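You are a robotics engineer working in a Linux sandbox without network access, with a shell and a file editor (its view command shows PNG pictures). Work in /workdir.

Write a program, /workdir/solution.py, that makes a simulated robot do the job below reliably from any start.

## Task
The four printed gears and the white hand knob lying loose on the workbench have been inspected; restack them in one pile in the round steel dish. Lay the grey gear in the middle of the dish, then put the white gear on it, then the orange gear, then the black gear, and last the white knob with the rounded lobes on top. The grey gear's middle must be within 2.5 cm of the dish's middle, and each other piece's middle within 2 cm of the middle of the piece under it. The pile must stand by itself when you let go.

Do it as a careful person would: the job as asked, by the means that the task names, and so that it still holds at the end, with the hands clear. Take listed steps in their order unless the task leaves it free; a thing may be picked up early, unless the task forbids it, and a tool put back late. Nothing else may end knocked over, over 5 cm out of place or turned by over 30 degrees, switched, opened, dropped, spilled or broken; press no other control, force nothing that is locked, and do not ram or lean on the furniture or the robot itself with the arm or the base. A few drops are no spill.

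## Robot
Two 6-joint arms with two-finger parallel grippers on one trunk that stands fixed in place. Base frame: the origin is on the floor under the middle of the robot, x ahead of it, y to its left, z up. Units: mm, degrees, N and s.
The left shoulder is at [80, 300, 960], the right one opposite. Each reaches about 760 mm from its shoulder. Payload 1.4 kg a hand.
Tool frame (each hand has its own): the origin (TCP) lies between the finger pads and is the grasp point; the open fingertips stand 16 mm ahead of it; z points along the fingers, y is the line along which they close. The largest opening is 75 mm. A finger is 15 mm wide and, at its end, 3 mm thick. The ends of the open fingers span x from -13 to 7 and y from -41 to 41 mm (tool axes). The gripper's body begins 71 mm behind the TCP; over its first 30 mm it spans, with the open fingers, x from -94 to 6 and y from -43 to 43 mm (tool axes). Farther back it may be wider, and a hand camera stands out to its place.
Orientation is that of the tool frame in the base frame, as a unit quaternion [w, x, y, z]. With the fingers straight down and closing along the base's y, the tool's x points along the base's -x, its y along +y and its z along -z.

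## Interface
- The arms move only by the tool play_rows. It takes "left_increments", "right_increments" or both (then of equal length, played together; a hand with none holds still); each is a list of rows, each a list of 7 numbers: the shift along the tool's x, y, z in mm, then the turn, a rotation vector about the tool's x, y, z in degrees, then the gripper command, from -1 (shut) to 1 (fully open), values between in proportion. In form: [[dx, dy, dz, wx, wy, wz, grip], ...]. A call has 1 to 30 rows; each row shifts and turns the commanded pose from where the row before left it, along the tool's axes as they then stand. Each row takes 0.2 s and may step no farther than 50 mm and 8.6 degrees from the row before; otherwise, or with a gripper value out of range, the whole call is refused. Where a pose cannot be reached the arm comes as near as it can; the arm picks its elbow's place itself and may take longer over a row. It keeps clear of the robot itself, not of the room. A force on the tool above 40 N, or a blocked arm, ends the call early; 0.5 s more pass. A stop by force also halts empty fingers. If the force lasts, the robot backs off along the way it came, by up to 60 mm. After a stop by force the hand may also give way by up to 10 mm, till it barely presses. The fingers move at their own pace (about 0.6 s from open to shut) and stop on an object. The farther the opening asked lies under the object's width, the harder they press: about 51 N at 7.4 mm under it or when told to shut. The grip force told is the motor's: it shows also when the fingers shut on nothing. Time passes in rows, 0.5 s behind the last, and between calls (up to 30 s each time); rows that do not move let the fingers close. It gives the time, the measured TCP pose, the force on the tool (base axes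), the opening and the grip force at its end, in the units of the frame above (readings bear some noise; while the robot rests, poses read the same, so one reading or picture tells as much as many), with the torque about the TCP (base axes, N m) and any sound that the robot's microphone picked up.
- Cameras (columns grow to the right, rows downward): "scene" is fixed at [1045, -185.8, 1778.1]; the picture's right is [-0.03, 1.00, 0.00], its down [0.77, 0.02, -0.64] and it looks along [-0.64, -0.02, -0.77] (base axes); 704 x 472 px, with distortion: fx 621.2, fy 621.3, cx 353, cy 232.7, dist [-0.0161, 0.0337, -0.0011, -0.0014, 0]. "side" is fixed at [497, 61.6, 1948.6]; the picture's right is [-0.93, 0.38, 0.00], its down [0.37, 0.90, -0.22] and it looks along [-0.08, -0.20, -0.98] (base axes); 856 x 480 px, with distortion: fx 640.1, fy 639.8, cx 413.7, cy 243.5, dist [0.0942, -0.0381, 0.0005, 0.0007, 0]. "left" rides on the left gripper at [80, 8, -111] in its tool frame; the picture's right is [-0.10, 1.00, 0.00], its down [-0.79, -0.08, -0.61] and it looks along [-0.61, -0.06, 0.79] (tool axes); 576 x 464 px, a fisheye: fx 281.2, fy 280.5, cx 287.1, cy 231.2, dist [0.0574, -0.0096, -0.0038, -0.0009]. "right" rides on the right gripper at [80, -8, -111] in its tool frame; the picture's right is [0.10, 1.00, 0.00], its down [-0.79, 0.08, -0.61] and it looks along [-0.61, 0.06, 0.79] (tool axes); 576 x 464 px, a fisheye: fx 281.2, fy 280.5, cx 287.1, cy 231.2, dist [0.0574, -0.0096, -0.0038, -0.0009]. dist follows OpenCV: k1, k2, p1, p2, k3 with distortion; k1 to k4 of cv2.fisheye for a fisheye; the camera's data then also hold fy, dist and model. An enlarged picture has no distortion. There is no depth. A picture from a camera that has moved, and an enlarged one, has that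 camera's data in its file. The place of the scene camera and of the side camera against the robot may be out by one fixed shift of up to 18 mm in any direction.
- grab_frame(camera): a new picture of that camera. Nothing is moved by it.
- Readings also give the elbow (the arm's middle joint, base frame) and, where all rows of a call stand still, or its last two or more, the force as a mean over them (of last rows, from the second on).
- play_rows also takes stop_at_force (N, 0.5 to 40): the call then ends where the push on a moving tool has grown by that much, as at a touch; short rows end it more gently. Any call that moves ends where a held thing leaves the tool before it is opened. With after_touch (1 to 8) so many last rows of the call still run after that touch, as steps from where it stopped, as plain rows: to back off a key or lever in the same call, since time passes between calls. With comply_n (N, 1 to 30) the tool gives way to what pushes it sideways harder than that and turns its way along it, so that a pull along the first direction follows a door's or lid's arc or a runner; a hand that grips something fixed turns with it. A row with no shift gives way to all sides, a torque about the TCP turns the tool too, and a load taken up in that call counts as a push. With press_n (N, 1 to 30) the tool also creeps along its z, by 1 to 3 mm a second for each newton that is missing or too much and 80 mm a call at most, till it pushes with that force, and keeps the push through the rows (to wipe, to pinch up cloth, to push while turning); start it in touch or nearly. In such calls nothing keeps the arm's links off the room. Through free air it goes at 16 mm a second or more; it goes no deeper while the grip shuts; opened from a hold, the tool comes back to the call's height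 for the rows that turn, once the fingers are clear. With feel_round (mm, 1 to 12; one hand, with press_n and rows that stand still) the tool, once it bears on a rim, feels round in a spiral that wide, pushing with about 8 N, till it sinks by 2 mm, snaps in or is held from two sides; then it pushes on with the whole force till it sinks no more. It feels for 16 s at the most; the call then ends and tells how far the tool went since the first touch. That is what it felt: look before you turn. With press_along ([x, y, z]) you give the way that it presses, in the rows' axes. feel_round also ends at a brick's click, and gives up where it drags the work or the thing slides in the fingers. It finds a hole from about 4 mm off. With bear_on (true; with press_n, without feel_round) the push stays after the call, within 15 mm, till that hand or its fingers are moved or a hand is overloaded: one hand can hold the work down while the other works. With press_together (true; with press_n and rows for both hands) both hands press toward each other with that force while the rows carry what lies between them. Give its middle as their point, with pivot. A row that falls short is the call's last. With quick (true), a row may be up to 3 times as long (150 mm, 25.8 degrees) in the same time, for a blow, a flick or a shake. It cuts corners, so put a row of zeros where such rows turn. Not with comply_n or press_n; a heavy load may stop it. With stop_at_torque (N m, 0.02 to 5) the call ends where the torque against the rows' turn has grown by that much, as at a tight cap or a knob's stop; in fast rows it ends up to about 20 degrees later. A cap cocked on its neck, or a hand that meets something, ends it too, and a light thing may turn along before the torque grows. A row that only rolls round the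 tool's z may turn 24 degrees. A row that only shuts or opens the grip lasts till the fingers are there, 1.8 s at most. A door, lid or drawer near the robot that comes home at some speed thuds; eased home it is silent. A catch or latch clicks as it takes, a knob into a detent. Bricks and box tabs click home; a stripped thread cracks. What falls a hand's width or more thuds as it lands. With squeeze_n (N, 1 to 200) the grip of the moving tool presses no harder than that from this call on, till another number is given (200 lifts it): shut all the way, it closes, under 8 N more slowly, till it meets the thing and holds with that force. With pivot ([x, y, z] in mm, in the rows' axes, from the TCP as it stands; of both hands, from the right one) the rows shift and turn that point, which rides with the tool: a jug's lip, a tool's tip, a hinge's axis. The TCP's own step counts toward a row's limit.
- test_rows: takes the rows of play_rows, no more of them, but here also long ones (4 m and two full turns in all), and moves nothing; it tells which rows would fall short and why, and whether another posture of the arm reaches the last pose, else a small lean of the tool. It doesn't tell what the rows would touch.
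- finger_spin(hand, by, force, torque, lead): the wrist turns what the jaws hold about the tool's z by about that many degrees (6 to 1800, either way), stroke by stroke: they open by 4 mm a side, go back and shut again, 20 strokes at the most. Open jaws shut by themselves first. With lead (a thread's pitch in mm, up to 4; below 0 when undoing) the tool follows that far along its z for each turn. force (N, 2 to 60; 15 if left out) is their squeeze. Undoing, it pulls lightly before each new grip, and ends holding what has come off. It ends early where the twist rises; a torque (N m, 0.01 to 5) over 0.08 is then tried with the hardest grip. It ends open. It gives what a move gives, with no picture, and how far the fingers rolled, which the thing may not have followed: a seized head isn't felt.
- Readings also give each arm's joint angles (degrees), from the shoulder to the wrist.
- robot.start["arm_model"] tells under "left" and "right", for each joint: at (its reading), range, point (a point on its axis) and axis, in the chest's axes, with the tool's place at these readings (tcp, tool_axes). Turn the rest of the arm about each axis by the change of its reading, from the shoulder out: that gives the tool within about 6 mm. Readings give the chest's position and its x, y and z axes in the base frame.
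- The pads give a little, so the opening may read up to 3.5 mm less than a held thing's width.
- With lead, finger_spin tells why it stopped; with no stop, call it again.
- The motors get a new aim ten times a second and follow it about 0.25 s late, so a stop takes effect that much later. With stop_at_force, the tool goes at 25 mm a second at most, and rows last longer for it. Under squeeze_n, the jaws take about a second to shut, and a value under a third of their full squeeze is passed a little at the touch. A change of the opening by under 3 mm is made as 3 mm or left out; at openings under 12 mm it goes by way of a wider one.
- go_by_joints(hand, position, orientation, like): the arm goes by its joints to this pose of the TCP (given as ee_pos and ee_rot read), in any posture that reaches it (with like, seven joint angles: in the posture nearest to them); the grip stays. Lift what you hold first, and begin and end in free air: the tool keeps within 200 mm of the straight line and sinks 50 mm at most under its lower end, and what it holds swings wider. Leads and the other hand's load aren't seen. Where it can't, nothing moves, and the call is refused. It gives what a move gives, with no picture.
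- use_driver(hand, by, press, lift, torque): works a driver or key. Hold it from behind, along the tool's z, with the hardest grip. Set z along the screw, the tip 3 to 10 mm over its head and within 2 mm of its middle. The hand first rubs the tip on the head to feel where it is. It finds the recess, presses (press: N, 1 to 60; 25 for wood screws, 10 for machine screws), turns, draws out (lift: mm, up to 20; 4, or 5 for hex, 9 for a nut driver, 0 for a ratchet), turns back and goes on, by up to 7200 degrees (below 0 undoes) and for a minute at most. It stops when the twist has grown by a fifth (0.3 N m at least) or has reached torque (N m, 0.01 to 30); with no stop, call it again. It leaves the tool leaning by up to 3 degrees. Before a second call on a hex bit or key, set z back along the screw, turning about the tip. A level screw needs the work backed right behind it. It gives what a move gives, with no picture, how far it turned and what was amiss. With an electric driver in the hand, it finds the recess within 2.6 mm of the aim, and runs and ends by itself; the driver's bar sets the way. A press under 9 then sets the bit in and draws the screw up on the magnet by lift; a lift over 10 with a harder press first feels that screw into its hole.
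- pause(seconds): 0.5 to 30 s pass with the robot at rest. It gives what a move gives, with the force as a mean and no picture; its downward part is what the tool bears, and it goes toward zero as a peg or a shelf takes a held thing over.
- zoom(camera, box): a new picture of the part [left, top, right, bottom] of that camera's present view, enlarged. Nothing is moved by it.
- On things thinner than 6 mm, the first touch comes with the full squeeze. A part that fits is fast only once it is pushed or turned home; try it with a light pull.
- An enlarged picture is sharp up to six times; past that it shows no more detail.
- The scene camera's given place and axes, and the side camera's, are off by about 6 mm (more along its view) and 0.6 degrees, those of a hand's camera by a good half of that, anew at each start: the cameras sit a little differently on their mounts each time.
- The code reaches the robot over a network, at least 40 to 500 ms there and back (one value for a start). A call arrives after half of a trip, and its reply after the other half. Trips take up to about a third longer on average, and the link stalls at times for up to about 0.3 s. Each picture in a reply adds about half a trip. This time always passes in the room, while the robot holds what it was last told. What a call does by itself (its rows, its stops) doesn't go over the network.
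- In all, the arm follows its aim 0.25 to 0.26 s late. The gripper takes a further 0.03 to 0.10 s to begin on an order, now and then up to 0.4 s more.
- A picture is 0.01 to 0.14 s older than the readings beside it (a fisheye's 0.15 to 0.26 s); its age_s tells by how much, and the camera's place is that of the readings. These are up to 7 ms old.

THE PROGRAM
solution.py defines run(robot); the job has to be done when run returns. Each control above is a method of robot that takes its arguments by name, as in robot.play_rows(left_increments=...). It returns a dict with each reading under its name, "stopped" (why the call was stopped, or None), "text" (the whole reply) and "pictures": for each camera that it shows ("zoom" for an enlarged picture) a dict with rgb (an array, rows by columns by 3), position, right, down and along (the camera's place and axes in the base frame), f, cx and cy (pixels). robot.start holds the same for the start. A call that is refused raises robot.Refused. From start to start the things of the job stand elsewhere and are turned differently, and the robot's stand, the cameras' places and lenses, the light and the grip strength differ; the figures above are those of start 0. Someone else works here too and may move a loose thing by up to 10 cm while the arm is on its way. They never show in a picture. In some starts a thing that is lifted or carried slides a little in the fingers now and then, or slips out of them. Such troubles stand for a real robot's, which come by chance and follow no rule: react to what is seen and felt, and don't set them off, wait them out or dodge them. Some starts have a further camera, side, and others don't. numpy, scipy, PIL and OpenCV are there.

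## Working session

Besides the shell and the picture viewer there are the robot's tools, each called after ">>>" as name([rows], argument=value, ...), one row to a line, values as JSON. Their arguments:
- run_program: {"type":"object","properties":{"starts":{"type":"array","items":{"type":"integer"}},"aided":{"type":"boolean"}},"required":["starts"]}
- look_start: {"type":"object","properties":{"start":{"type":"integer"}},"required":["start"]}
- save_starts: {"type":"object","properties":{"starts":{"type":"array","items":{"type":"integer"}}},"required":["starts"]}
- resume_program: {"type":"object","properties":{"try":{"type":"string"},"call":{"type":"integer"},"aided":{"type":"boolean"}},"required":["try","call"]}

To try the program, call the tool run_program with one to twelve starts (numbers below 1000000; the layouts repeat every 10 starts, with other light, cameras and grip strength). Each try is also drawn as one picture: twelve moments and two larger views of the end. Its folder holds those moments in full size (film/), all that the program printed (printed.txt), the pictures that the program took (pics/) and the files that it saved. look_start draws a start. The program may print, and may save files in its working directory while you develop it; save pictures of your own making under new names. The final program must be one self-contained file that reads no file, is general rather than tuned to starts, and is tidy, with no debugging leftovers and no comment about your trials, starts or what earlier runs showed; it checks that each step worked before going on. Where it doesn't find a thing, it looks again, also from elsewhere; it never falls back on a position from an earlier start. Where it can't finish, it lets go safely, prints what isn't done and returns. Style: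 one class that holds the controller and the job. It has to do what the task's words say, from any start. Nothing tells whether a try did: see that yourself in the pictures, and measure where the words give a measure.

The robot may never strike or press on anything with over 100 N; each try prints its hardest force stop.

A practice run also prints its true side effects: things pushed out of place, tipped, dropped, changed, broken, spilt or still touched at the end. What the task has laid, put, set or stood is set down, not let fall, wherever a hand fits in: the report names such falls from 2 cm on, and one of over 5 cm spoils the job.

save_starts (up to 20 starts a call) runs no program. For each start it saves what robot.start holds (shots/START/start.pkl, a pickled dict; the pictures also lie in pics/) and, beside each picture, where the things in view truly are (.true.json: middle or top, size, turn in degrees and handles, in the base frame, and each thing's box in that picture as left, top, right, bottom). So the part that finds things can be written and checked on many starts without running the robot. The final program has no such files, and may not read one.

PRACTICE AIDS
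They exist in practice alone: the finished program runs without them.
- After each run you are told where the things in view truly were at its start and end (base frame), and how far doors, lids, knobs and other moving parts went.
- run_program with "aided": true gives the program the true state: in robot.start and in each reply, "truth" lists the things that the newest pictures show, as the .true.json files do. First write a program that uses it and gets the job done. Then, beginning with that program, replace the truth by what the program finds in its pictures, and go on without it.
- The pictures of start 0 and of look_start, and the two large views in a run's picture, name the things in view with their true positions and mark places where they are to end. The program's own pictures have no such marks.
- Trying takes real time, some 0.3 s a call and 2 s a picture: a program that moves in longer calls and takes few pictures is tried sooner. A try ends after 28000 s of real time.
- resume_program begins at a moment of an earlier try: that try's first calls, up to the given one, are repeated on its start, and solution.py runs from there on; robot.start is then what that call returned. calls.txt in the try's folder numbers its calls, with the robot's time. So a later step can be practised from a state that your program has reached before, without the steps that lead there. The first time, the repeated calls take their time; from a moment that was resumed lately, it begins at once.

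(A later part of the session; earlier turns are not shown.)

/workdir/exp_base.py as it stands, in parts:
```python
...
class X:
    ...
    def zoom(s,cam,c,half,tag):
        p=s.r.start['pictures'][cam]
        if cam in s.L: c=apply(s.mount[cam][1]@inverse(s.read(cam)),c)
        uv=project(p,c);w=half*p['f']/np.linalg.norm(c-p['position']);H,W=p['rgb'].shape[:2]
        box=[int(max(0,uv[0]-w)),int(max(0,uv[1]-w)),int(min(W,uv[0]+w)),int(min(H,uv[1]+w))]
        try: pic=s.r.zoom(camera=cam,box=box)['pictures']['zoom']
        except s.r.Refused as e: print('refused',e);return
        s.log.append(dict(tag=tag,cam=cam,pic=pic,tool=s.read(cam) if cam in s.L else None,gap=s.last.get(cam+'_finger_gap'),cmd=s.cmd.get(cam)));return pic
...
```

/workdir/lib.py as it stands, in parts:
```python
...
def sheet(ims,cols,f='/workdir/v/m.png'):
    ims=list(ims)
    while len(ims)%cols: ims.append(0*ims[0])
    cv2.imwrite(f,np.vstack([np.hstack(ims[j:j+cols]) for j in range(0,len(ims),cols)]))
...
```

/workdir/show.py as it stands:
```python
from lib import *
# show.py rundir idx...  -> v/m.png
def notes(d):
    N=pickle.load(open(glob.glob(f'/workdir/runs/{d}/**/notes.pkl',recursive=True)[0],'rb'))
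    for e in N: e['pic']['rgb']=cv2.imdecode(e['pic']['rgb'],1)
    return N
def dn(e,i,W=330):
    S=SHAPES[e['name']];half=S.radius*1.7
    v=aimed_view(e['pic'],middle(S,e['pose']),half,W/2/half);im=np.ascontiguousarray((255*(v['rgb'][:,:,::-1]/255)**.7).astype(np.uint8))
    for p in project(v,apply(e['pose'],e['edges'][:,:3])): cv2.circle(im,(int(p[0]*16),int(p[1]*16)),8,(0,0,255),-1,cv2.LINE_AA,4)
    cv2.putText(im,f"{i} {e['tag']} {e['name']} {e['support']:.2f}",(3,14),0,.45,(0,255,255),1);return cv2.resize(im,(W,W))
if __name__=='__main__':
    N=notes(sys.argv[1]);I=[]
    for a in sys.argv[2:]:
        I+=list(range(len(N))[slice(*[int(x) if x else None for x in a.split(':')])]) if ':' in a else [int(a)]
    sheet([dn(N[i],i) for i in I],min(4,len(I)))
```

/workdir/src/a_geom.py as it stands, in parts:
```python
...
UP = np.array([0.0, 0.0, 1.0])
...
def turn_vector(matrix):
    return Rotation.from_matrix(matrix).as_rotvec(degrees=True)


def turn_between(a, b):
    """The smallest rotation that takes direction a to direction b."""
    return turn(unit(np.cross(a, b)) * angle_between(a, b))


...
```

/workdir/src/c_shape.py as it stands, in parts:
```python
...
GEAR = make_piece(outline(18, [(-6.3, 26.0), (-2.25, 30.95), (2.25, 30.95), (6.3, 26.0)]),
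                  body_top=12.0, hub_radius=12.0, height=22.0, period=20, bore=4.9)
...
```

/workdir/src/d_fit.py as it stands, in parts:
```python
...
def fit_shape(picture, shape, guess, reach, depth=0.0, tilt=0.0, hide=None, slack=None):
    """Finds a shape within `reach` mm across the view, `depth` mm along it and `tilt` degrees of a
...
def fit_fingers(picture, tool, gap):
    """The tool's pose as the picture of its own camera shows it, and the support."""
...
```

>>> run_program(starts=[0,1,3,5,6,7,8,9,10,11,12,13], aided=true)

```text
start 0: the program ran to its end; ended at 224 s after 158 calls; force stops 0; side effects: none; picture: runs/008_start0/film.png
truly, at the start (base frame, mm): printed gear middle [505.0, -297.0, 931.0], turned -49.0 degrees; scrap dish middle [419.0, -115.0, 941.0], turned 35.0 degrees; printed gear middle [565.0, -186.0, 931.0], turned -4.0 degrees; printed gear middle [501.0, 27.0, 931.0], turned -47.0 degrees; printed gear middle [669.0, -433.0, 931.0], turned 29.0 degrees; printed knob middle [593.0, -1.0, 934.0], turned -57.0 degrees; top bench drawer middle [631.0, -260.0, 743.0], slid to 0.0 (shut 0.0, open 380.0); middle bench drawer middle [631.0, -260.0, 603.0], slid to 0.0 (shut 0.0, open 380.0)
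truly, at the end (base frame, mm): printed gear middle [419.0, -114.0, 945.0], turned -23.0 degrees; scrap dish middle [419.0, -115.0, 941.0], turned 35.0 degrees; printed gear middle [418.0, -114.0, 967.0], turned 10.0 degrees; printed gear middle [416.0, -113.0, 989.0], turned -64.0 degrees; printed gear middle [416.0, -114.0, 1011.0], turned 68.0 degrees; printed knob middle [415.0, -113.0, 1036.0], turned -77.0 degrees
truly, parts that move: top bench drawer slides from 0 (shut) to 380 (open) mm: 0 at the start, 0 to 0 on the way, 0 at the end; middle bench drawer slides from 0 (shut) to 380 (open) mm: 0 at the start, 0 to 0 on the way, 0 at the end; cleaner pump slides from 0 (shut) to 13 (open) mm: -0 at the start, -0 to -0 on the way, -0 at the end
pile 5 calls 158

start 1: the program ran to its end; ended at 35 s after 19 calls; force stops 0; side effects: none; picture: runs/008_start1/film.png
truly, at the start (base frame, mm): printed gear middle [544.0, -22.0, 931.0], turned -89.0 degrees; scrap dish middle [411.0, 88.0, 941.0], turned -40.0 degrees; printed gear middle [600.0, 47.0, 931.0], turned 125.0 degrees; printed gear middle [565.0, 203.0, 931.0], turned -109.0 degrees; printed gear middle [709.0, -140.0, 931.0], turned -161.0 degrees; printed knob middle [680.0, 228.0, 934.0], turned 175.0 degrees; cross screwdriver middle [675.0, 67.0, 719.0], turned -47.0 degrees; top bench drawer middle [666.0, -13.0, 743.0], slid to 0.0 (shut 0.0, open 380.0)
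truly, at the end (base frame, mm): printed gear middle [544.0, -22.0, 931.0], turned -89.0 degrees; scrap dish middle [411.0, 88.0, 941.0], turned -40.0 degrees; printed gear middle [600.0, 47.0, 931.0], turned 125.0 degrees; printed gear middle [565.0, 203.0, 931.0], turned -109.0 degrees; printed gear middle [709.0, -140.0, 931.0], turned -161.0 degrees; printed knob middle [680.0, 228.0, 934.0], turned 175.0 degrees; top bench drawer middle [666.0, -13.0, 743.0], slid to 0.0 (shut 0.0, open 380.0); pliers middle [565.0, -3.0, 712.0], turned -40.0 degrees; job card middle [884.0, 7.0, 920.0], turned -42.0 degrees; middle bench drawer middle [666.0, -13.0, 603.0], slid to 0.0 (shut 0.0, open 380.0); ink pad middle [940.0, 177.0, 928.0], turned -45.0 degrees
truly, parts that move: top bench drawer slides from 0 (shut) to 380 (open) mm: 0 at the start, 0 to 0 on the way, 0 at the end; middle bench drawer slides from 0 (shut) to 380 (open) mm: 0 at the start, 0 to 0 on the way, 0 at the end
Setback: the grey gear is not where it was.
pile 0 calls 19

start 3: the program ran to its end; ended at 212 s after 143 calls; force stops 0; side effects: none; picture: runs/008_start3/film.png
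truly, at the start (base frame, mm): printed gear middle [544.0, 165.0, 931.0], turned 146.0 degrees; scrap dish middle [479.0, 312.0, 941.0], turned 57.0 degrees; printed gear middle [697.0, 304.0, 931.0], turned 139.0 degrees; printed gear middle [559.0, 523.0, 931.0], turned 38.0 degrees; printed gear middle [672.0, 63.0, 931.0], turned -78.0 degrees; printed knob middle [617.0, 406.0, 934.0], turned 140.0 degrees
truly, at the end (base frame, mm): printed gear middle [479.0, 312.0, 945.0], turned 164.0 degrees; scrap dish middle [479.0, 312.0, 941.0], turned 57.0 degrees; printed gear middle [480.0, 312.0, 967.0], turned 165.0 degrees; printed gear middle [479.0, 312.0, 989.0], turned 15.0 degrees; printed gear middle [479.0, 312.0, 1011.0], turned -55.0 degrees; printed knob middle [477.0, 311.0, 1036.0], turned 155.0 degrees
truly, parts that move: top bench drawer slides from 0 (shut) to 380 (open) mm: 0 at the start, 0 to 0 on the way, 0 at the end; middle bench drawer slides from 0 (shut) to 380 (open) mm: 0 at the start, 0 to 0 on the way, 0 at the end; cleaner pump slides from 0 (shut) to 13 (open) mm: -0 at the start, -0 to -0 on the way, -0 at the end
pile 5 calls 143

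start 5: the program ran to its end; ended at 133 s after 119 calls; force stops 0; side effects: none; picture: runs/008_start5/film.png
truly, at the start (base frame, mm): printed gear middle [465.0, -371.0, 931.0], turned 54.0 degrees; scrap dish middle [362.0, -208.0, 941.0], turned -48.0 degrees; printed gear middle [556.0, -214.0, 931.0], turned 75.0 degrees; printed gear middle [545.0, 67.0, 931.0], turned 126.0 degrees; printed gear middle [677.0, -390.0, 931.0], turned 92.0 degrees; printed knob middle [533.0, -41.0, 934.0], turned 25.0 degrees; top bench drawer middle [595.0, -296.0, 743.0], slid to 0.0 (shut 0.0, open 380.0); middle bench drawer middle [595.0, -296.0, 603.0], slid to 0.0 (shut 0.0, open 380.0)
truly, at the end (base frame, mm): printed gear middle [365.0, -213.0, 945.0], turned 80.0 degrees; scrap dish middle [362.0, -208.0, 941.0], turned -48.0 degrees; printed gear middle [365.0, -213.0, 967.0], turned 82.0 degrees; printed gear middle [545.0, 67.0, 931.0], turned 126.0 degrees; printed gear middle [677.0, -390.0, 931.0], turned 92.0 degrees; printed knob middle [533.0, -41.0, 934.0], turned 25.0 degrees; bottle of parts cleaner middle [856.0, 64.0, 988.0], turned -45.0 degrees; cleaner pump middle [847.0, 55.0, 1090.0], slid to -0.0 (shut 0.0, open 13.0); ink pad middle [870.0, -106.0, 928.0], turned -45.0 degrees; bench lamp middle [821.0, 241.0, 1148.0], turned -35.0 degrees; desk lamp switch middle [900.0, 273.0, 942.0], slid to -0.0 (shut 0.0, open 2.0); top bench drawer middle [595.0, -296.0, 743.0], slid to 0.0 (shut 0.0, open 380.0); job card middle [813.0, -276.0, 920.0], turned -42.0 degrees
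truly, parts that move: top bench drawer slides from 0 (shut) to 380 (open) mm: 0 at the start, 0 to 0 on the way, 0 at the end; middle bench drawer slides from 0 (shut) to 380 (open) mm: 0 at the start, 0 to 0 on the way, 0 at the end; cleaner pump slides from 0 (shut) to 13 (open) mm: -0 at the start, -0 to -0 on the way, -0 at the end; desk lamp switch slides from 0 (shut) to 2 (open) mm: -0 at the start, -0 to -0 on the way, -0 at the end
Setback: the fingers missed the orange gear.
pile 2 calls 119

start 6: the program ran to its end; ended at 30 s after 17 calls; force stops 0; side effects: none; picture: runs/008_start6/film.png
truly, at the start (base frame, mm): printed gear middle [481.0, -325.0, 931.0], turned -135.0 degrees; scrap dish middle [375.0, -208.0, 941.0], turned -137.0 degrees; printed gear middle [547.0, -275.0, 931.0], turned -23.0 degrees; printed gear middle [491.0, -78.0, 931.0], turned -6.0 degrees; printed gear middle [634.0, -455.0, 931.0], turned 93.0 degrees; printed knob middle [594.0, -49.0, 934.0], turned -132.0 degrees; top bench drawer middle [595.0, -296.0, 743.0], slid to 0.0 (shut 0.0, open 380.0); middle bench drawer middle [595.0, -296.0, 603.0], slid to 0.0 (shut 0.0, open 380.0)
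truly, at the end (base frame, mm): printed gear middle [540.0, -405.0, 931.0], turned -134.0 degrees; scrap dish middle [375.0, -208.0, 941.0], turned -137.0 degrees; printed gear middle [547.0, -275.0, 931.0], turned -23.0 degrees; printed gear middle [491.0, -78.0, 931.0], turned -6.0 degrees; printed gear middle [634.0, -455.0, 931.0], turned 93.0 degrees; printed knob middle [594.0, -49.0, 934.0], turned -132.0 degrees; top bench drawer middle [595.0, -296.0, 743.0], slid to 0.0 (shut 0.0, open 380.0); job card middle [813.0, -276.0, 920.0], turned -42.0 degrees; middle bench drawer middle [595.0, -296.0, 603.0], slid to 0.0 (shut 0.0, open 380.0); ink pad middle [870.0, -106.0, 928.0], turned -45.0 degrees
truly, parts that move: top bench drawer slides from 0 (shut) to 380 (open) mm: 0 at the start, 0 to 0 on the way, 0 at the end; middle bench drawer slides from 0 (shut) to 380 (open) mm: 0 at the start, 0 to 0 on the way, 0 at the end
Setback: the grey gear is not where it was.
pile 0 calls 17

start 7: the program ran to its end; ended at 254 s after 208 calls; force stops 0; side effects: none; picture: runs/008_start7/film.png
truly, at the start (base frame, mm): printed gear middle [554.0, -305.0, 931.0], turned -153.0 degrees; scrap dish middle [443.0, -159.0, 941.0], turned -54.0 degrees; printed gear middle [609.0, -244.0, 931.0], turned -46.0 degrees; printed gear middle [527.0, -36.0, 931.0], turned 112.0 degrees; printed gear middle [704.0, -374.0, 931.0], turned 157.0 degrees; printed knob middle [651.0, -28.0, 934.0], turned 47.0 degrees; top bench drawer middle [666.0, -296.0, 743.0], slid to 0.0 (shut 0.0, open 380.0)
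truly, at the end (base frame, mm): printed gear middle [444.0, -160.0, 945.0], turned -145.0 degrees; scrap dish middle [443.0, -159.0, 941.0], turned -54.0 degrees; printed gear middle [445.0, -159.0, 967.0], turned -30.0 degrees; printed gear middle [446.0, -158.0, 989.0], turned 97.0 degrees; printed gear middle [448.0, -157.0, 1011.0], turned -175.0 degrees; printed knob middle [450.0, -154.0, 1036.0], turned 55.0 degrees
truly, parts that move: top bench drawer slides from 0 (shut) to 380 (open) mm: 0 at the start, 0 to 0 on the way, 0 at the end; middle bench drawer slides from 0 (shut) to 380 (open) mm: 0 at the start, 0 to 0 on the way, 0 at the end; cleaner pump slides from 0 (shut) to 13 (open) mm: -0 at the start, -0 to -0 on the way, -0 at the end; desk lamp switch slides from 0 (shut) to 2 (open) mm: -0 at the start, -0 to -0 on the way, -0 at the end
pile 5 calls 208

start 8: the program ran to its end; ended at 300 s after 175 calls; force stops 0; side effects: part tipped; part was dropped, not set down; picture: runs/008_start8/film.png
truly, at the start (base frame, mm): printed gear middle [553.0, -346.0, 931.0], turned 123.0 degrees; scrap dish middle [461.0, -165.0, 941.0], turned -56.0 degrees; printed gear middle [665.0, -231.0, 931.0], turned 93.0 degrees; printed gear middle [542.0, 2.0, 931.0], turned 49.0 degrees; printed gear middle [645.0, -383.0, 931.0], turned 76.0 degrees; printed knob middle [634.0, -6.0, 934.0], turned 129.0 degrees; top bench drawer middle [666.0, -296.0, 743.0], slid to 0.0 (shut 0.0, open 380.0)
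truly, at the end (base frame, mm): printed gear middle [461.0, -165.0, 945.0], turned 149.0 degrees; scrap dish middle [461.0, -165.0, 941.0], turned -56.0 degrees; printed gear middle [463.0, -164.0, 967.0], turned 94.0 degrees; printed gear middle [465.0, -166.0, 989.0], turned 43.0 degrees; printed gear middle [463.0, -164.0, 1011.0], turned 102.0 degrees; printed knob middle [418.0, -135.0, 954.0], turned -102.0 degrees; top bench drawer middle [666.0, -296.0, 743.0], slid to 0.0 (shut 0.0, open 380.0)
truly, parts that move: top bench drawer slides from 0 (shut) to 380 (open) mm: 0 at the start, 0 to 0 on the way, 0 at the end; middle bench drawer slides from 0 (shut) to 380 (open) mm: 0 at the start, 0 to 0 on the way, 0 at the end; cleaner pump slides from 0 (shut) to 13 (open) mm: -0 at the start, -0 to -0 on the way, -0 at the end
Setback: the knob is not where it was.
pile 4 calls 175

start 9: the program ran to its end; ended at 35 s after 19 calls; force stops 0; side effects: none; picture: runs/008_start9/film.png
truly, at the start (base frame, mm): printed gear middle [524.0, -353.0, 931.0], turned -23.0 degrees; scrap dish middle [392.0, -142.0, 941.0], turned 45.0 degrees; printed gear middle [602.0, -252.0, 931.0], turned -71.0 degrees; printed gear middle [468.0, -33.0, 931.0], turned 137.0 degrees; printed gear middle [654.0, -425.0, 931.0], turned 111.0 degrees; printed knob middle [580.0, -16.0, 934.0], turned 10.0 degrees; pliers middle [494.0, -286.0, 712.0], turned -40.0 degrees; top bench drawer middle [595.0, -296.0, 743.0], slid to 0.0 (shut 0.0, open 380.0); middle bench drawer middle [595.0, -296.0, 603.0], slid to 0.0 (shut 0.0, open 380.0)
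truly, at the end (base frame, mm): printed gear middle [583.0, -328.0, 931.0], turned -27.0 degrees; scrap dish middle [392.0, -142.0, 941.0], turned 45.0 degrees; printed gear middle [602.0, -252.0, 931.0], turned -71.0 degrees; printed gear middle [468.0, -33.0, 931.0], turned 137.0 degrees; printed gear middle [654.0, -425.0, 931.0], turned 111.0 degrees; printed knob middle [580.0, -16.0, 934.0], turned 10.0 degrees; top bench drawer middle [595.0, -296.0, 743.0], slid to 0.0 (shut 0.0, open 380.0); pliers middle [494.0, -286.0, 712.0], turned -40.0 degrees; job card middle [813.0, -276.0, 920.0], turned -42.0 degrees; middle bench drawer middle [595.0, -296.0, 603.0], slid to 0.0 (shut 0.0, open 380.0); ink pad middle [870.0, -106.0, 928.0], turned -45.0 degrees; rubber stamp middle [912.0, -205.0, 959.0], turned -45.0 degrees
truly, parts that move: top bench drawer slides from 0 (shut) to 380 (open) mm: 0 at the start, 0 to 0 on the way, 0 at the end; middle bench drawer slides from 0 (shut) to 380 (open) mm: 0 at the start, 0 to 0 on the way, 0 at the end
The white gear has been moved.
Setback: the grey gear is not where it was.
pile 0 calls 19

start 10: the program ran to its end; ended at 230 s after 159 calls; force stops 0; side effects: none; picture: runs/008_start10/film.png
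truly, at the start (base frame, mm): printed gear middle [505.0, -297.0, 931.0], turned -49.0 degrees; scrap dish middle [419.0, -115.0, 941.0], turned 35.0 degrees; printed gear middle [565.0, -186.0, 931.0], turned -4.0 degrees; printed gear middle [501.0, 27.0, 931.0], turned -47.0 degrees; printed gear middle [669.0, -433.0, 931.0], turned 29.0 degrees; printed knob middle [593.0, -1.0, 934.0], turned -57.0 degrees; top bench drawer middle [631.0, -260.0, 743.0], slid to 0.0 (shut 0.0, open 380.0); middle bench drawer middle [631.0, -260.0, 603.0], slid to 0.0 (shut 0.0, open 380.0)
truly, at the end (base frame, mm): printed gear middle [420.0, -114.0, 945.0], turned -21.0 degrees; scrap dish middle [419.0, -115.0, 941.0], turned 35.0 degrees; printed gear middle [421.0, -114.0, 967.0], turned 11.0 degrees; printed gear middle [421.0, -114.0, 989.0], turned -64.0 degrees; printed gear middle [421.0, -113.0, 1011.0], turned 70.0 degrees; printed knob middle [420.0, -112.0, 1036.0], turned -77.0 degrees
truly, parts that move: top bench drawer slides from 0 (shut) to 380 (open) mm: 0 at the start, 0 to 0 on the way, 0 at the end; middle bench drawer slides from 0 (shut) to 380 (open) mm: 0 at the start, 0 to 0 on the way, 0 at the end; cleaner pump slides from 0 (shut) to 13 (open) mm: -0 at the start, -0 to -0 on the way, -0 at the end
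pile 5 calls 159

start 11: the program ran to its end; ended at 64 s after 46 calls; force stops 0; side effects: none; picture: runs/008_start11/film.png
truly, at the start (base frame, mm): printed gear middle [544.0, -22.0, 931.0], turned -89.0 degrees; scrap dish middle [411.0, 88.0, 941.0], turned -40.0 degrees; printed gear middle [600.0, 47.0, 931.0], turned 125.0 degrees; printed gear middle [565.0, 203.0, 931.0], turned -109.0 degrees; printed gear middle [709.0, -140.0, 931.0], turned -161.0 degrees; printed knob middle [680.0, 228.0, 934.0], turned 175.0 degrees; cross screwdriver middle [675.0, 67.0, 719.0], turned -47.0 degrees; top bench drawer middle [666.0, -13.0, 743.0], slid to 0.0 (shut 0.0, open 380.0)
truly, at the end (base frame, mm): printed gear middle [412.0, 88.0, 945.0], turned -70.0 degrees; scrap dish middle [411.0, 88.0, 941.0], turned -40.0 degrees; printed gear middle [600.0, 47.0, 931.0], turned 125.0 degrees; printed gear middle [565.0, 203.0, 931.0], turned -109.0 degrees; printed gear middle [709.0, -140.0, 931.0], turned -161.0 degrees; printed knob middle [680.0, 228.0, 934.0], turned 175.0 degrees; top bench drawer middle [666.0, -13.0, 743.0], slid to 0.0 (shut 0.0, open 380.0); job card middle [884.0, 7.0, 920.0], turned -42.0 degrees; ink pad middle [940.0, 177.0, 928.0], turned -45.0 degrees; middle bench drawer middle [666.0, -13.0, 603.0], slid to 0.0 (shut 0.0, open 380.0); rubber stamp middle [983.0, 78.0, 959.0], turned -45.0 degrees; bottle of parts cleaner middle [926.0, 346.0, 988.0], turned -45.0 degrees
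truly, parts that move: top bench drawer slides from 0 (shut) to 380 (open) mm: 0 at the start, 0 to 0 on the way, 0 at the end; middle bench drawer slides from 0 (shut) to 380 (open) mm: 0 at the start, 0 to 0 on the way, 0 at the end; cleaner pump slides from 0 (shut) to 13 (open) mm: -0 at the start, -0 to -0 on the way, -0 at the end
Setback: the white gear is not where it was.
pile 1 calls 46

start 12: the program ran to its end; ended at 136 s after 104 calls; force stops 0; side effects: none; picture: runs/008_start12/film.png
truly, at the start (base frame, mm): printed gear middle [475.0, -361.0, 931.0], turned -71.0 degrees; scrap dish middle [391.0, -234.0, 941.0], turned -123.0 degrees; printed gear middle [585.0, -205.0, 931.0], turned 94.0 degrees; printed gear middle [453.0, -21.0, 931.0], turned 11.0 degrees; printed gear middle [651.0, -403.0, 931.0], turned -33.0 degrees; printed knob middle [553.0, -79.0, 934.0], turned -6.0 degrees; top bench drawer middle [595.0, -296.0, 743.0], slid to 0.0 (shut 0.0, open 380.0); middle bench drawer middle [595.0, -296.0, 603.0], slid to 0.0 (shut 0.0, open 380.0)
truly, at the end (base frame, mm): printed gear middle [391.0, -234.0, 945.0], turned -52.0 degrees; scrap dish middle [391.0, -234.0, 941.0], turned -123.0 degrees; printed gear middle [391.0, -231.0, 967.0], turned 95.0 degrees; printed gear middle [391.0, -233.0, 989.0], turned -12.0 degrees; printed gear middle [651.0, -403.0, 931.0], turned -33.0 degrees; printed knob middle [553.0, -79.0, 934.0], turned -6.0 degrees; job card middle [813.0, -276.0, 920.0], turned -42.0 degrees; top bench drawer middle [595.0, -296.0, 743.0], slid to 0.0 (shut 0.0, open 380.0); rubber stamp middle [912.0, -205.0, 959.0], turned -45.0 degrees; ink pad middle [870.0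, -106.0, 928.0], turned -45.0 degrees; print bed middle [1039.0, -445.0, 924.0], turned -45.0 degrees
truly, parts that move: top bench drawer slides from 0 (shut) to 380 (open) mm: 0 at the start, 0 to 0 on the way, 0 at the end; middle bench drawer slides from 0 (shut) to 380 (open) mm: 0 at the start, 0 to 0 on the way, 0 at the end; cleaner pump slides from 0 (shut) to 13 (open) mm: -0 at the start, -0 to -0 on the way, -0 at the end
Setback: the black gear is not where it was.
pile 3 calls 104

start 13: the program ran to its end; ended at 91 s after 68 calls; force stops 0; side effects: none; picture: runs/008_start13/film.png
truly, at the start (base frame, mm): printed gear middle [544.0, 165.0, 931.0], turned 146.0 degrees; scrap dish middle [479.0, 312.0, 941.0], turned 57.0 degrees; printed gear middle [697.0, 304.0, 931.0], turned 139.0 degrees; printed gear middle [559.0, 523.0, 931.0], turned 38.0 degrees; printed gear middle [672.0, 63.0, 931.0], turned -78.0 degrees; printed knob middle [617.0, 406.0, 934.0], turned 140.0 degrees
truly, at the end (base frame, mm): printed gear middle [479.0, 317.0, 945.0], turned 163.0 degrees; scrap dish middle [479.0, 312.0, 941.0], turned 57.0 degrees; printed gear middle [762.0, 280.0, 931.0], turned 130.0 degrees; printed gear middle [559.0, 523.0, 931.0], turned 38.0 degrees; printed gear middle [672.0, 63.0, 931.0], turned -78.0 degrees; printed knob middle [617.0, 406.0, 934.0], turned 140.0 degrees; job card middle [884.0, 219.0, 920.0], turned -42.0 degrees; ink pad middle [940.0, 389.0, 928.0], turned -45.0 degrees; top bench drawer middle [666.0, 199.0, 743.0], slid to 0.0 (shut 0.0, open 380.0); rubber stamp middle [983.0, 290.0, 959.0], turned -45.0 degrees; cleaner pump middle [918.0, 550.0, 1090.0], slid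 to -0.0 (shut 0.0, open 13.0); bottle of parts cleaner middle [926.0, 559.0, 988.0], turned -45.0 degrees; middle bench drawer middle [666.0, 199.0, 603.0], slid to 0.0 (shut 0.0, open 380.0); marker pen middle [1071.0, 435.0, 929.0], turned -47.0 degrees
truly, parts that move: top bench drawer slides from 0 (shut) to 380 (open) mm: 0 at the start, 0 to 0 on the way, 0 at the end; middle bench drawer slides from 0 (shut) to 380 (open) mm: 0 at the start, 0 to 0 on the way, 0 at the end; cleaner pump slides from 0 (shut) to 13 (open) mm: -0 at the start, -0 to -0 on the way, -0 at the end
Setback: there is no room to grip the white gear.
pile 1 calls 68
```

```bash
cd /workdir; for s in 1 11 12 6 9; do echo == $s; grep -v "bench " runs/008_start$s/log.txt | tail -8 | cut -c1-150; done; echo == 5; tail -42 runs/008_start5/log.txt | cut -c1-140 | head -24; echo == 8; tail -36 runs/008_start8/log.txt | cut -c1-140
```

```text
== 1
14 29 TRUTH [(544, -22, 931, 0), (411, 88, 941, 0), (600, 47, 931, 0), (565, 203, 931, 0), (709, -140, 931, 0), (680, 228, 934, 0)]
16 29 fingers None [-0.1 -2.8  3.9] 0.88  
16 29 locate grey gear [546.3  -9.  929.4] 0.61 d [-2.2 13.   9.4] tilt [ 3.2 -1. ] #7
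16 29 plan grey gear [544.3 -24.4 948.5] 0.66 lean 34 head 30 
17 34   move right [544.3 -24.4 972.5] err [  1.2  -2.8 -10.2  -1.3   1.1  -0.1]
18 34 locate grey gear [545.5  -9.1 906.4] 0.1 d [ -3.   12.9 -13.6] tilt [ 0.8 -1.1] #8
18 34 SETBACK RuntimeError: the grey gear is not where it was
19 34 TRUTH [(544, -22, 931, 0), (411, 88, 941, 0), (600, 47, 931, 0), (565, 203, 931, 0), (709, -140, 931, 0), (680, 228, 934, 0)]
== 11
42 60 TRUTH [(412, 88, 945, 0), (411, 88, 941, 0), (600, 47, 931, 0), (565, 203, 931, 0), (709, -140, 931, 0), (680, 228, 934, 0)]
43 60 fingers None [ 0.  -0.1  0.4] 0.76  
43 60 locate white gear [610.1  43.4 922. ] 0.6 d [ 8.5 -0.9  2. ] tilt [-0.3  0.6] #18
43 60 plan white gear [595.8  40.6 946.9] 0.68 lean 50 head 32 
44 63   move right [595.8  40.6 970.9] err [ -1.6   0.8 -10.2  -0.8   0.9  -0. ]
45 63 locate white gear [594.3  40.9 914.7] 0.16 d [-7.4 -3.5 -5.3] tilt [-0.7  1.3] #19
45 63 SETBACK RuntimeError: the white gear is not where it was
46 63 TRUTH [(412, 88, 945, 0), (411, 88, 941, 0), (600, 47, 931, 0), (565, 203, 931, 0), (709, -140, 931, 0), (680, 228, 934, 0)]
== 12
100 132 TRUTH [(391, -234, 945, 0), (391, -234, 941, 0), (391, -231, 967, 0), (391, -233, 989, 0), (651, -403, 931, 0), (553, -79, 934, 0), (1039, -44
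101 132 fingers None [0.1 0.  0. ] 0.85  
101 132 locate black gear [ 683.4 -414.8  932. ] 0.72 d [ 11.  -10.9  12. ] tilt [-0.9 -0.9] #44
101 132 plan black gear [ 666.4 -402.9  947.8] 0.76 lean 43 head -10 
102 135   move right [ 666.4 -402.9  971.8] err [ 0.2  1.  -7.4  0.5  1.1 -0.1]
103 135 locate black gear [ 676.1 -393.7  929.9] 0.1 d [ 3.7 10.2  9.9] tilt [-0.7  1.2] #45
103 135 SETBACK RuntimeError: the black gear is not where it was
104 135 TRUTH [(391, -234, 945, 0), (391, -234, 941, 0), (391, -231, 967, 0), (391, -233, 989, 0), (651, -403, 931, 0), (553, -79, 934, 0), (1039, -44
== 6
13 24 TRUTH [(481, -325, 931, 0), (375, -208, 941, 0), (547, -275, 931, 0), (491, -78, 931, 0), (634, -455, 931, 0), (594, -49, 934, 0)]
14 24 fingers None [ 2.5 -2.1 -3.1] 0.87  
14 24 locate grey gear [ 475.8 -326.6  912.5] 0.67 d [ 9.7  6.3 -7.5] tilt [-3.3  3. ] #6
14 24 plan grey gear [ 462.2 -333.4  948.8] 0.87 lean 22 head 7 
15 29   move right [ 462.2 -333.4  972.8] err [ 0.5 -0.   2.6  0.1  0.  -0. ]
16 29 locate grey gear [ 475.7 -323.2  918.7] 0.06 d [ 9.7  9.7 -1.3] tilt [ 2.1 -0.2] #7
16 29 SETBACK RuntimeError: the grey gear is not where it was
17 29 TRUTH [(540, -405, 931, 0), (375, -208, 941, 0), (547, -275, 931, 0), (491, -78, 931, 0), (634, -455, 931, 0), (594, -49, 934, 0)]
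== 9
13 27 TRUTH [(583, -328, 931, 0), (392, -142, 941, 0), (602, -252, 931, 0), (468, -33, 931, 0), (654, -425, 931, 0), (580, -16, 934, 0)]
14 27 plan grey gear [ 515.  -351.3  948.7] 0.73 lean 28 head 18 
15 31   move right [ 515.  -351.3 1003.7] err [ 0.5  1.  -4.2 -0.1  0.6 -0.3]
16 31 TRUTH [(583, -328, 931, 0), (392, -142, 941, 0), (602, -252, 931, 0), (468, -33, 931, 0), (654, -425, 931, 0), (580, -16, 934, 0)]
18 31 fingers None [ 0.2  1.  -2.7] 0.84  
18 31 locate grey gear [ 572.1 -330.1  918.8] 0.16 d [53.1 19.9 -1.2] tilt [2.6 1.4] #8
18 31 SETBACK RuntimeError: the grey gear is not where it was
19 31 TRUTH [(583, -328, 931, 0), (392, -142, 941, 0), (602, -252, 931, 0), (468, -33, 931, 0), (654, -425, 931, 0), (580, -16, 934, 0)]
== 5
86 97    nudge [-0.6 -1.5 -0.7  0.2  0.3 -0.5] got [-0.2 -0.9 -0.1  0.1  0.  -0.3] F [0.2, -0.6, 0.7]
87 97 locate grey gear [ 371.6 -222.5  934. ] 0.53 d [ 0.1 -1.1 -0. ] tilt [-0.  -0.1] #34
87 97 load white gear [ 371.9 -219.8  966.6] 0.59 inhand [ 3.3 -0.  15.5] tilt [-0.1 -0. ] gap 22.5 #35
88 99    nudge [-0.3 -1.6 -5.8  0.   0.   0. ] got [ 0.5 -1.1 -3.9  0.   0.  -0.2] F [2.0, 0.9, 1.2]
89 100    nudge [-0.8 -0.5 -3.7  0.   0.   0. ] got [-1.6  0.1 -5.2 -0.2  0.3 -0. ] F [-1.8, 0.0, -1.1]
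90 101    nudge [ 0.8 -0.6 -1.7  0.   0.   0. ] got [ 1.  -0.8 -0.2  0.2 -0.2 -0.2] F [1.4, 0.1, 1.4]
91 102    nudge [-0.2  0.2 -1.5  0.   0.   0. ] got [-0.2  0.1 -1.5 -0.1 -0.  -0. ] F [2.8, 1.5, 3.3]
91 102 down white gear [-0.  -0.1 -0.2] 2.03  
93 105    nudge [ 0.  0. 24.  0.  0.  0.] got [-0.2 -0.4 21.2  0.   0.  -0.1] F [-1.0, 0.4, -1.6]
94 105 locate white gear [ 371.2 -221.9  956. ] 0.66 d [-0.3 -0.4 -0. ] tilt [-0.2  0.2] #36
94 105 under grey gear [ 371.9 -221.5  933.7] 0.48 d [ 0.3 -0.  -0.3] tilt [ 0.1 -0. ] #37
94 105 plan orange gear [546.9  49.6 947.3] 0.71 lean 47 head 36 
95 110   move right [ 546.9   49.6 1002.3] err [-1.3 -2.   3.3  0.4 -0.3 -0.5]
96 110 TRUTH [(365, -213, 945, 0), (362, -208, 941, 0), (365, -213, 967, 0), (545, 67, 931, 0), (677, -390, 931, 0), (533, -41, 934, 0)]
97 110 fingers None [ 0.2 -0.1  0.3] 0.84  
97 110 locate orange gear [554.9  62.4 920. ] 0.6 d [ 2.6  8.9 -0. ] tilt [ 0.4 -0.2] #38
97 110 plan orange gear [546.9  49.6 947.3] 0.71 lean 47 head 36 
98 114   move right [546.9  49.6 971.3] err [-0.4 -1.2  1.6  0.1 -0.1 -0.1]
99 114 locate orange gear [552.3  53.4 919.9] 0.61 d [ 0.  -0.1 -0.1] tilt [0.  0.1] #39
100 116    nudge [  0.6   1.1 -10.7   0.1   0.1   0. ] got [  0.    0.3 -10.1  -0.1   0.1  -0. ] F [4.8, 3.0, 2.0]
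101 117    nudge [ 0.6  0.8 -8.   0.   0.   0. ] got [ 0.1  0.3 -8.7  0.   0.   0. ] F [3.8, 2.5, 2.1]
102 118    nudge [ 0.5  0.5 -3.2  0.   0.   0. ] got [ 0.4  0.4 -0.2  0.2 -0.2  0.1] F [2.2, 1.6, 1.2]
103 118    nudge [ 0.1  0.1 -3.1  0.   0.   0. ] got [ 1.3  0.8  0.6  0.3 -0.3 -0.1] F [1.9, 0.3, 2.1]
104 118 locate orange gear [552.2  53.6 919.6] 0.59 d [-0.   0.1 -0.4] tilt [-0.1  0. ] #40
== 8
146 254    nudge [ -0.3  -0.9 -10.5   0.    0.    0. ] got [ -1.   -1.9 -14.    0.2   0.2  -0.1] F [0.4, 0.5, 0.2]
147 255    nudge [ 0.7  1.  -3.   0.   0.   0. ] got [ 1.6  2.  -1.4 -0.2 -0.1  0.1] F [3.9, -2.8, 1.3]
148 257    nudge [-0.9 -1.  -3.   0.   0.   0. ] got [-1.  -1.2 -3.7  0.   0.3 -0.2] F [-10.2, 4.7, -4.1]
149 257 locate knob [615.1  -4.9 918.9] 0.56 d [-0.8 -1.3 -1.1] tilt [0.8 1.1] #62
149 257 grip knob [ 0.7 -1.4 -2. ] 0.0  
151 261    nudge [ 0.  0. 15.  0.  0.  0.] got [-0.6  0.6 12.8  0.1  0.1  0.2] F [-3.2, 1.8, -2.4]
152 261 load knob [618.   -3.6 933.1] 0.6 inhand [ 4.3 -0.1 17. ] tilt [0.9 1.4] gap 18.0 #63
152 261 plan knob [ 430.9 -154.8 1052.3] 0.83 lean 55 head -51 
153 267   move left [ 430.9 -154.8 1084.3] err [-0.7  3.2  1.   0.2  0.2  0.3]
154 267 locate black gear [ 444.4 -163.7 1002.4] 0.56 d [6.5 0.2 2.4] tilt [-1.2 -0.4] #64
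154 267 load knob [ 431.9 -163.9 1053. ] 0.68 inhand [ 3.5 -0.5 17.7] tilt [-2.2 -1.1] gap 18.0 #65
155 270   move left [ 430.9 -154.6 1072.8] err [-2.8  1.5  1.1 -0.1  0.3 -0.1]
156 270 locate black gear [ 440.6 -162.2  999.8] 0.57 d [ 2.6  1.6 -0.2] tilt [0.  0.1] #66
156 270 load knob [ 432.4 -164.3 1043.2] 0.64 inhand [ 3.3 -0.6 18. ] tilt [0. 0.] gap 18.0 #67
157 273    nudge [  5.5   0.5 -11.2  -0.   -0.    0. ] got [ 3.4  1.2  1.7 -0.2 -0.3  0.2] F [-0.6, -0.9, 1.0]
158 275    nudge [  2.1  -0.7 -12.9   0.2   0.3  -0.2] got [  3.5  -1.4 -21.1   1.    1.    0.1] F [5.5, -6.7, 2.7]
159 277    nudge [-1.4  0.7  8.2 -0.8 -0.7 -0.3] got [-2.2  1.8  9.  -0.5  0.  -0.4] F [0.1, -1.8, 0.0]
160 278    nudge [ 0.8 -1.1 -0.8 -0.3 -0.7  0.1] got [-1.3 -1.4  4.3 -0.3 -0.4 -0.1] F [-6.8, 7.3, -4.9]
161 279    nudge [ 2.1  0.3 -5.1  0.  -0.3  0.2] got [ 2.3  0.8 -2.8  0.3 -0.2  0.6] F [0.1, -0.8, 0.3]
162 279 locate black gear [ 436.5 -164.2 1000.4] 0.47 d [-1.5 -0.4  0.4] tilt [ 0.1 -0.1] #68
162 279 load knob [ 440.2 -163.6 1033.7] 0.66 inhand [ 2.8 -0.8 18.9] tilt [0.2 0.1] gap 18.0 #69
163 282    nudge [-2.2 -0.2 -1.7 -0.2 -0.1  0. ] got [ -1.4  -0.8 -10.5   0.9   0.8  -0.2] F [0.6, 0.1, -1.0]
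164 283    nudge [-0.8  0.6  8.8 -1.1 -0.9  0.2] got [-1.6  2.  18.6 -1.1 -1.   0.1] F [-4.5, 5.6, -3.4]
165 285    nudge [ 0.8 -1.4 -9.8 -0.   0.1  0.1] got [  2.3  -2.7 -16.    0.8   0.8   0. ] F [6.8, -5.9, 4.0]
166 286    nudge [-1.5  1.3  6.2 -0.8 -0.6  0.1] got [-1.5  1.8  6.5 -0.2 -0.2 -0. ] F [0.0, -1.0, -0.6]
167 286 locate black gear [ 436.8 -164.5 1000.4] 0.45 d [-1.1 -0.7  0.4] tilt [-0.  0.] #70
167 286 load knob [ 440.4 -161.5 1032. ] 0.69 inhand [ 2.7  0.7 18.8] tilt [ 0.6 -0.9] gap 18.0 #71
168 289    nudge [-2.4 -2.3  0.  -0.6  0.9 -0. ] got [-1.5 -1.7  1.5 -0.6  0.7  0.2] F [4.0, -3.4, 3.4]
169 291    nudge [-0.6 -0.4 -6.3  0.   0.   0. ] got [ 0.   0.8 -4.   0.4  0.4 -0.2] F [-8.1, 8.8, -6.9]
170 292    nudge [-0.6 -1.2 -4.1  0.   0.   0. ] got [ 0.3 -2.7 -6.6  0.2  0.  -0.1] F [7.1, -6.7, 3.5]
171 293    nudge [-0.9  1.5 -1.   0.   0.   0. ] got [-3.   2.3  7.6 -0.1  0.1 -0.1] F [-5.5, 6.9, -4.6]
171 293 down knob [-2.5  1.   8.3] 8.64  
173 298    nudge [ 0.  0. 28.  0.  0.  0.] got [-0.3 -1.  26.  -2.6 -1.8 -0.2] F [-1.5, 2.4, -2.2]
174 298 locate knob [ 436.  -147.1 1019. ] 0.15 d [-1.9 16.8 -3. ] tilt [ 4.3 -1.1] #72
174 298 SETBACK RuntimeError: the knob is not where it was
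175 298 TRUTH [(461, -165, 945, 0), (461, -165, 941, 0), (463, -164, 967, 0), (465, -166, 989, 0), (463, -164, 1011, 0), (418, -135, 954, 11
```

```bash
cd /workdir && cat > t15.py <<'E'
from show import *
o=[]
for r,I in (('1',[8]),('11',[19]),('12',[45]),('5',[40,-1]),('8',[63,71,72])):
    N=notes('008_start'+r);o+=[dn(N[i],i) for i in I]
sheet(o,4)
E
python3 t15.py; tail -18 runs/008_start5/log.txt | cut -c1-140
```

```text
104 118 grip orange gear [-1.4  0.3 -7.7] 0.0  
105 120    nudge [ 0.  0. 18.  0.  0.  0.] got [-0.1  0.1 15.7  0.  -0.1 -0. ] F [0.6, 0.7, -1.4]
106 120 locate orange gear [552.2  53.3 920.4] 0.61 d [-0.1 -0.2  0.4] tilt [ 0. -0.] #41
107 122    nudge [-1.4 -1.  -8.   0.   0.   0. ] got [-1.  -0.7 -6.6 -0.2  0.4 -0. ] F [2.0, 1.2, -0.3]
108 123    nudge [-0.4 -0.3 -8.5  0.   0.   0. ] got [ -1.   -0.5 -10.7  -0.3   0.3   0.1] F [-1.1, -1.8, 0.0]
109 124    nudge [ 0.6  0.2 -3.   0.   0.   0. ] got [0.  0.1 0.  0.  0.  0. ] F [-2.4, -1.3, 0.4]
110 125    nudge [ 0.6  0.1 -3.   0.   0.   0. ] got [ 0.1  0.2 -0.1  0.   0.   0. ] F [-3.7, -2.5, -0.4]
111 125 locate orange gear [552.3  54.  919.9] 0.57 d [ 0.1  0.5 -0.1] tilt [-0.   0.1] #42
111 125 grip orange gear [ 0.9 -0.  -5.7] 0.0  
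112 127    nudge [ 0.  0. 18.  0.  0.  0.] got [ 0.7 -0.1 10.2  0.2 -0.2  0. ] F [-3.9, -4.0, -1.4]
113 127 locate orange gear [552.7  53.1 920.1] 0.59 d [ 0.4 -0.4  0.1] tilt [ 0.1 -0.1] #43
114 129    nudge [ 0.4  0.2 -8.1  0.   0.   0. ] got [ 0.3  0.9 -1.1  0.1 -0.2 -0.1] F [3.3, 2.3, 2.6]
115 130    nudge [ 0.1 -0.7 -7.5  0.   0.   0. ] got [ 1.3 -1.9 -9.1 -0.1  0.  -0.2] F [3.6, 3.1, 2.5]
116 130 locate orange gear [552.9  51.6 919. ] 0.58 d [ 0.7 -1.9 -1. ] tilt [-0.2  0.1] #44
116 130 grip orange gear [-0.8 -0.2 -6.5] 0.0  
117 132    nudge [ 0.  0. 18.  0.  0.  0.] got [-1.3  0.2 10.8 -0.1  0.3  0.1] F [-2.4, -1.6, -1.5]
118 133 SETBACK RuntimeError: the fingers missed the orange gear
119 133 TRUTH [(365, -213, 945, 0), (362, -208, 941, 0), (365, -213, 967, 0), (545, 67, 931, 0), (677, -390, 931, 0), (533, -41, 934, 0)]
```

View /workdir/v/m.png

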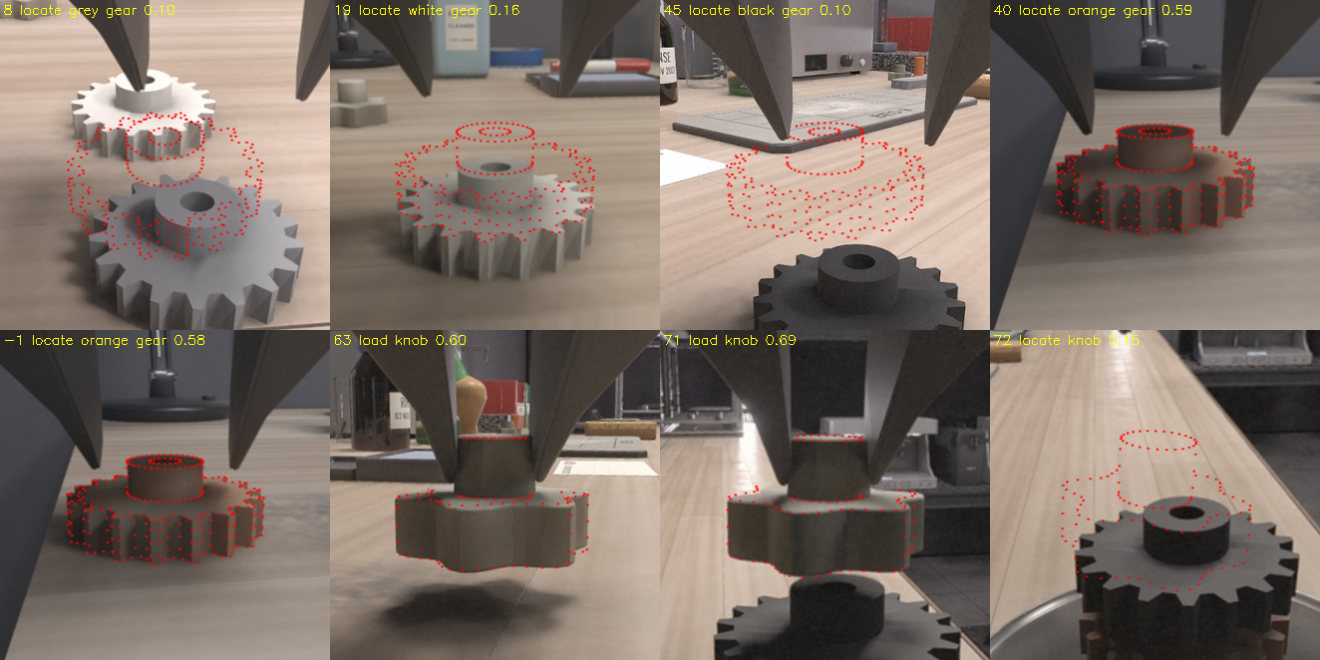

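```bash
cd /workdir && cat > t15.py <<'E'
from show import *
for r,i in (('1',8),('11',19),('12',45)):
    N=notes('008_start'+r);e=N[i];K=e['poses'][e['name']]
    P,s=fit_shape(e['pic'],GEAR,K,45,30,4);print(r,P[:3,3]-K[:3,3],turn_vector(turn_between(UP,P[:3,2])),s,e['pic'].get('age_s'),e['arm']['gap'],e['arm']['tool'][:3,3]-N[i-1]['arm']['tool'][:3,3],e['pic']['rgb'].shape,[e['pic'][k] for k in('f','cx','cy')],[N[i-1]['pic'][k] for k in('f','cx','cy')])
    print(fit_fingers(e['pic'],e['arm']['tool'],e['arm']['gap'])[1])
E
python3 t15.py; ls runs/008_start12/pics | tail -8; for f in $(ls runs/008_start12/pics/*.json | grep -v true | tail -3); do echo $f; cat $f | tr -d ' \n' | cut -c1-400; echo; done; tail -5 runs/008_start12/calls.txt
```

```text
1 [-16.28  -8.8  -21.59] [-1.58  3.03  0.  ] 0.6113784019492019 0.19 42.0 [  1.61  -0.33 -42.47] (576, 576, 3) [545.3, 295.5, 364.5] [333.8, 289.0, 378.6]
0.8378104055453162
11 [-10.12  -5.59 -15.93] [-1.12  1.72  0.  ] 0.5651836612235934 0.248 41.7 [ -0.83  -0.96 -46.48] (576, 576, 3) [519.2, 284.3, 369.8] [337.6, 294.3, 391.7]
0.748797974682541
12 [-19.27   1.89 -23.67] [0.4 3.7 0. ] 0.6637270731209992 0.21 42.0 [  1.15   0.04 -44.93] (576, 576, 3) [509.0, 295.1, 359.1] [328.6, 302.0, 380.7]
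0.7632722881535425
119_scene.json
119_scene.png
120_zoom.json
120_zoom.png
122_zoom.json
122_zoom.png
123_scene.json
123_scene.png
runs/008_start12/pics/120_zoom.json
{"position":[509.9,-382.4,1043.7],"right":[0.0892,0.9931,-0.0766],"down":[0.1902,0.0585,0.98],"along":[0.9777,-0.1019,-0.1836],"f":328.6,"cx":302.0,"cy":380.7,"age_s":0.228}

runs/008_start12/pics/122_zoom.json
{"position":[520.1,-390.3,1001.3],"right":[0.1041,0.9909,-0.0852],"down":[0.1313,0.0711,0.9887],"along":[0.9858,-0.1141,-0.1227],"f":509.0,"cx":295.1,"cy":359.1,"age_s":0.21}

runs/008_start12/pics/123_scene.json
{"position":[1208.6,-195.5,1569.4],"right":[-0.0288,0.9996,0.0],"down":[0.5645,0.0163,-0.8253],"along":[-0.8249,-0.0238,-0.5647],"f":621.2,"cx":353.0,"cy":232.7,"fy":621.3,"dist":[-0.0161,0.0337,-0.0011,-0.0014,0],"model":"radial","age_s":0.036}

100 132.1 s grab_frame
101 132.5 s zoom
102 135.2 s play_rows
103 135.4 s zoom
104 136.0 s grab_frame
```

```bash
cd /workdir && cat > solution.py <<'E'
def run(robot):
    r=robot.start
    for i in range(8):
        print(r['clock'],r['right_ee_pos'],r['right_joint angles'],r['right_ft_force'])
        if i<4: robot.zoom(camera='right',box=[130,60,440,370])
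        r=robot.pause(seconds=0.5)
E
```

```text
(no output)
```

>>> resume_program(try="008_start12", call=102, aided=true)

```text
start 12: the program ran to its end; ended at 146 s after 12 calls; force stops 0; side effects: none; picture: runs/009_start12/film.png
truly, at the start (base frame, mm): printed gear middle [475.0, -361.0, 931.0], turned -71.0 degrees; scrap dish middle [391.0, -234.0, 941.0], turned -123.0 degrees; printed gear middle [585.0, -205.0, 931.0], turned 94.0 degrees; printed gear middle [453.0, -21.0, 931.0], turned 11.0 degrees; printed gear middle [651.0, -403.0, 931.0], turned -33.0 degrees; printed knob middle [553.0, -79.0, 934.0], turned -6.0 degrees; top bench drawer middle [595.0, -296.0, 743.0], slid to 0.0 (shut 0.0, open 380.0); middle bench drawer middle [595.0, -296.0, 603.0], slid to 0.0 (shut 0.0, open 380.0)
truly, at the end (base frame, mm): printed gear middle [391.0, -234.0, 945.0], turned -52.0 degrees; scrap dish middle [391.0, -234.0, 941.0], turned -123.0 degrees; printed gear middle [391.0, -231.0, 967.0], turned 95.0 degrees; printed gear middle [391.0, -233.0, 989.0], turned -12.0 degrees; printed gear middle [651.0, -403.0, 931.0], turned -33.0 degrees; printed knob middle [553.0, -79.0, 934.0], turned -6.0 degrees; job card middle [813.0, -276.0, 920.0], turned -42.0 degrees; top bench drawer middle [595.0, -296.0, 743.0], slid to 0.0 (shut 0.0, open 380.0); rubber stamp middle [912.0, -205.0, 959.0], turned -45.0 degrees; ink pad middle [870.0, -106.0, 928.0], turned -45.0 degrees; print bed middle [1039.0, -445.0, 924.0], turned -45.0 degrees
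truly, parts that move: top bench drawer slides from 0 (shut) to 380 (open) mm: 0 at the start, 0 to 0 on the way, 0 at the end; middle bench drawer slides from 0 (shut) to 380 (open) mm: 0 at the start, 0 to 0 on the way, 0 at the end; cleaner pump slides from 0 (shut) to 13 (open) mm: -0 at the start, -0 to -0 on the way, -0 at the end
135.2 [653.3, -405.7, 979.1] [-9.9, 47.4, 0.0, 47.0, 40.4, 90.6, -0.6] [15.2, -3.2, 3.2]
136.7 [653.3, -406.1, 978.8] [-9.9, 47.4, 0.0, 47.0, 40.4, 90.6, -0.6] [10.1, -0.5, 3.2]
138.2 [653.2, -406.2, 978.7] [-9.9, 47.4, 0.0, 47.1, 40.4, 90.6, -0.6] [9.4, -0.9, 3.3]
139.6 [653.2, -406.2, 978.7] [-9.9, 47.4, 0.0, 47.1, 40.4, 90.6, -0.6] [9.9, -1.4, 2.5]
141.1 [653.1, -406.3, 978.7] [-9.9, 47.4, 0.0, 47.1, 40.4, 90.6, -0.6] [9.9, -1.8, 2.6]
142.3 [653.1, -406.3, 978.7] [-9.9, 47.4, 0.0, 47.1, 40.4, 90.6, -0.6] [10.1, -0.7, 3.0]
143.4 [653.0, -406.4, 978.7] [-9.9, 47.4, 0.0, 47.1, 40.4, 90.6, -0.6] [9.3, -1.4, 1.5]
144.6 [653.0, -406.4, 978.7] [-9.9, 47.4, 0.0, 47.2, 40.4, 90.6, -0.6] [9.0, -1.5, 2.6]
```

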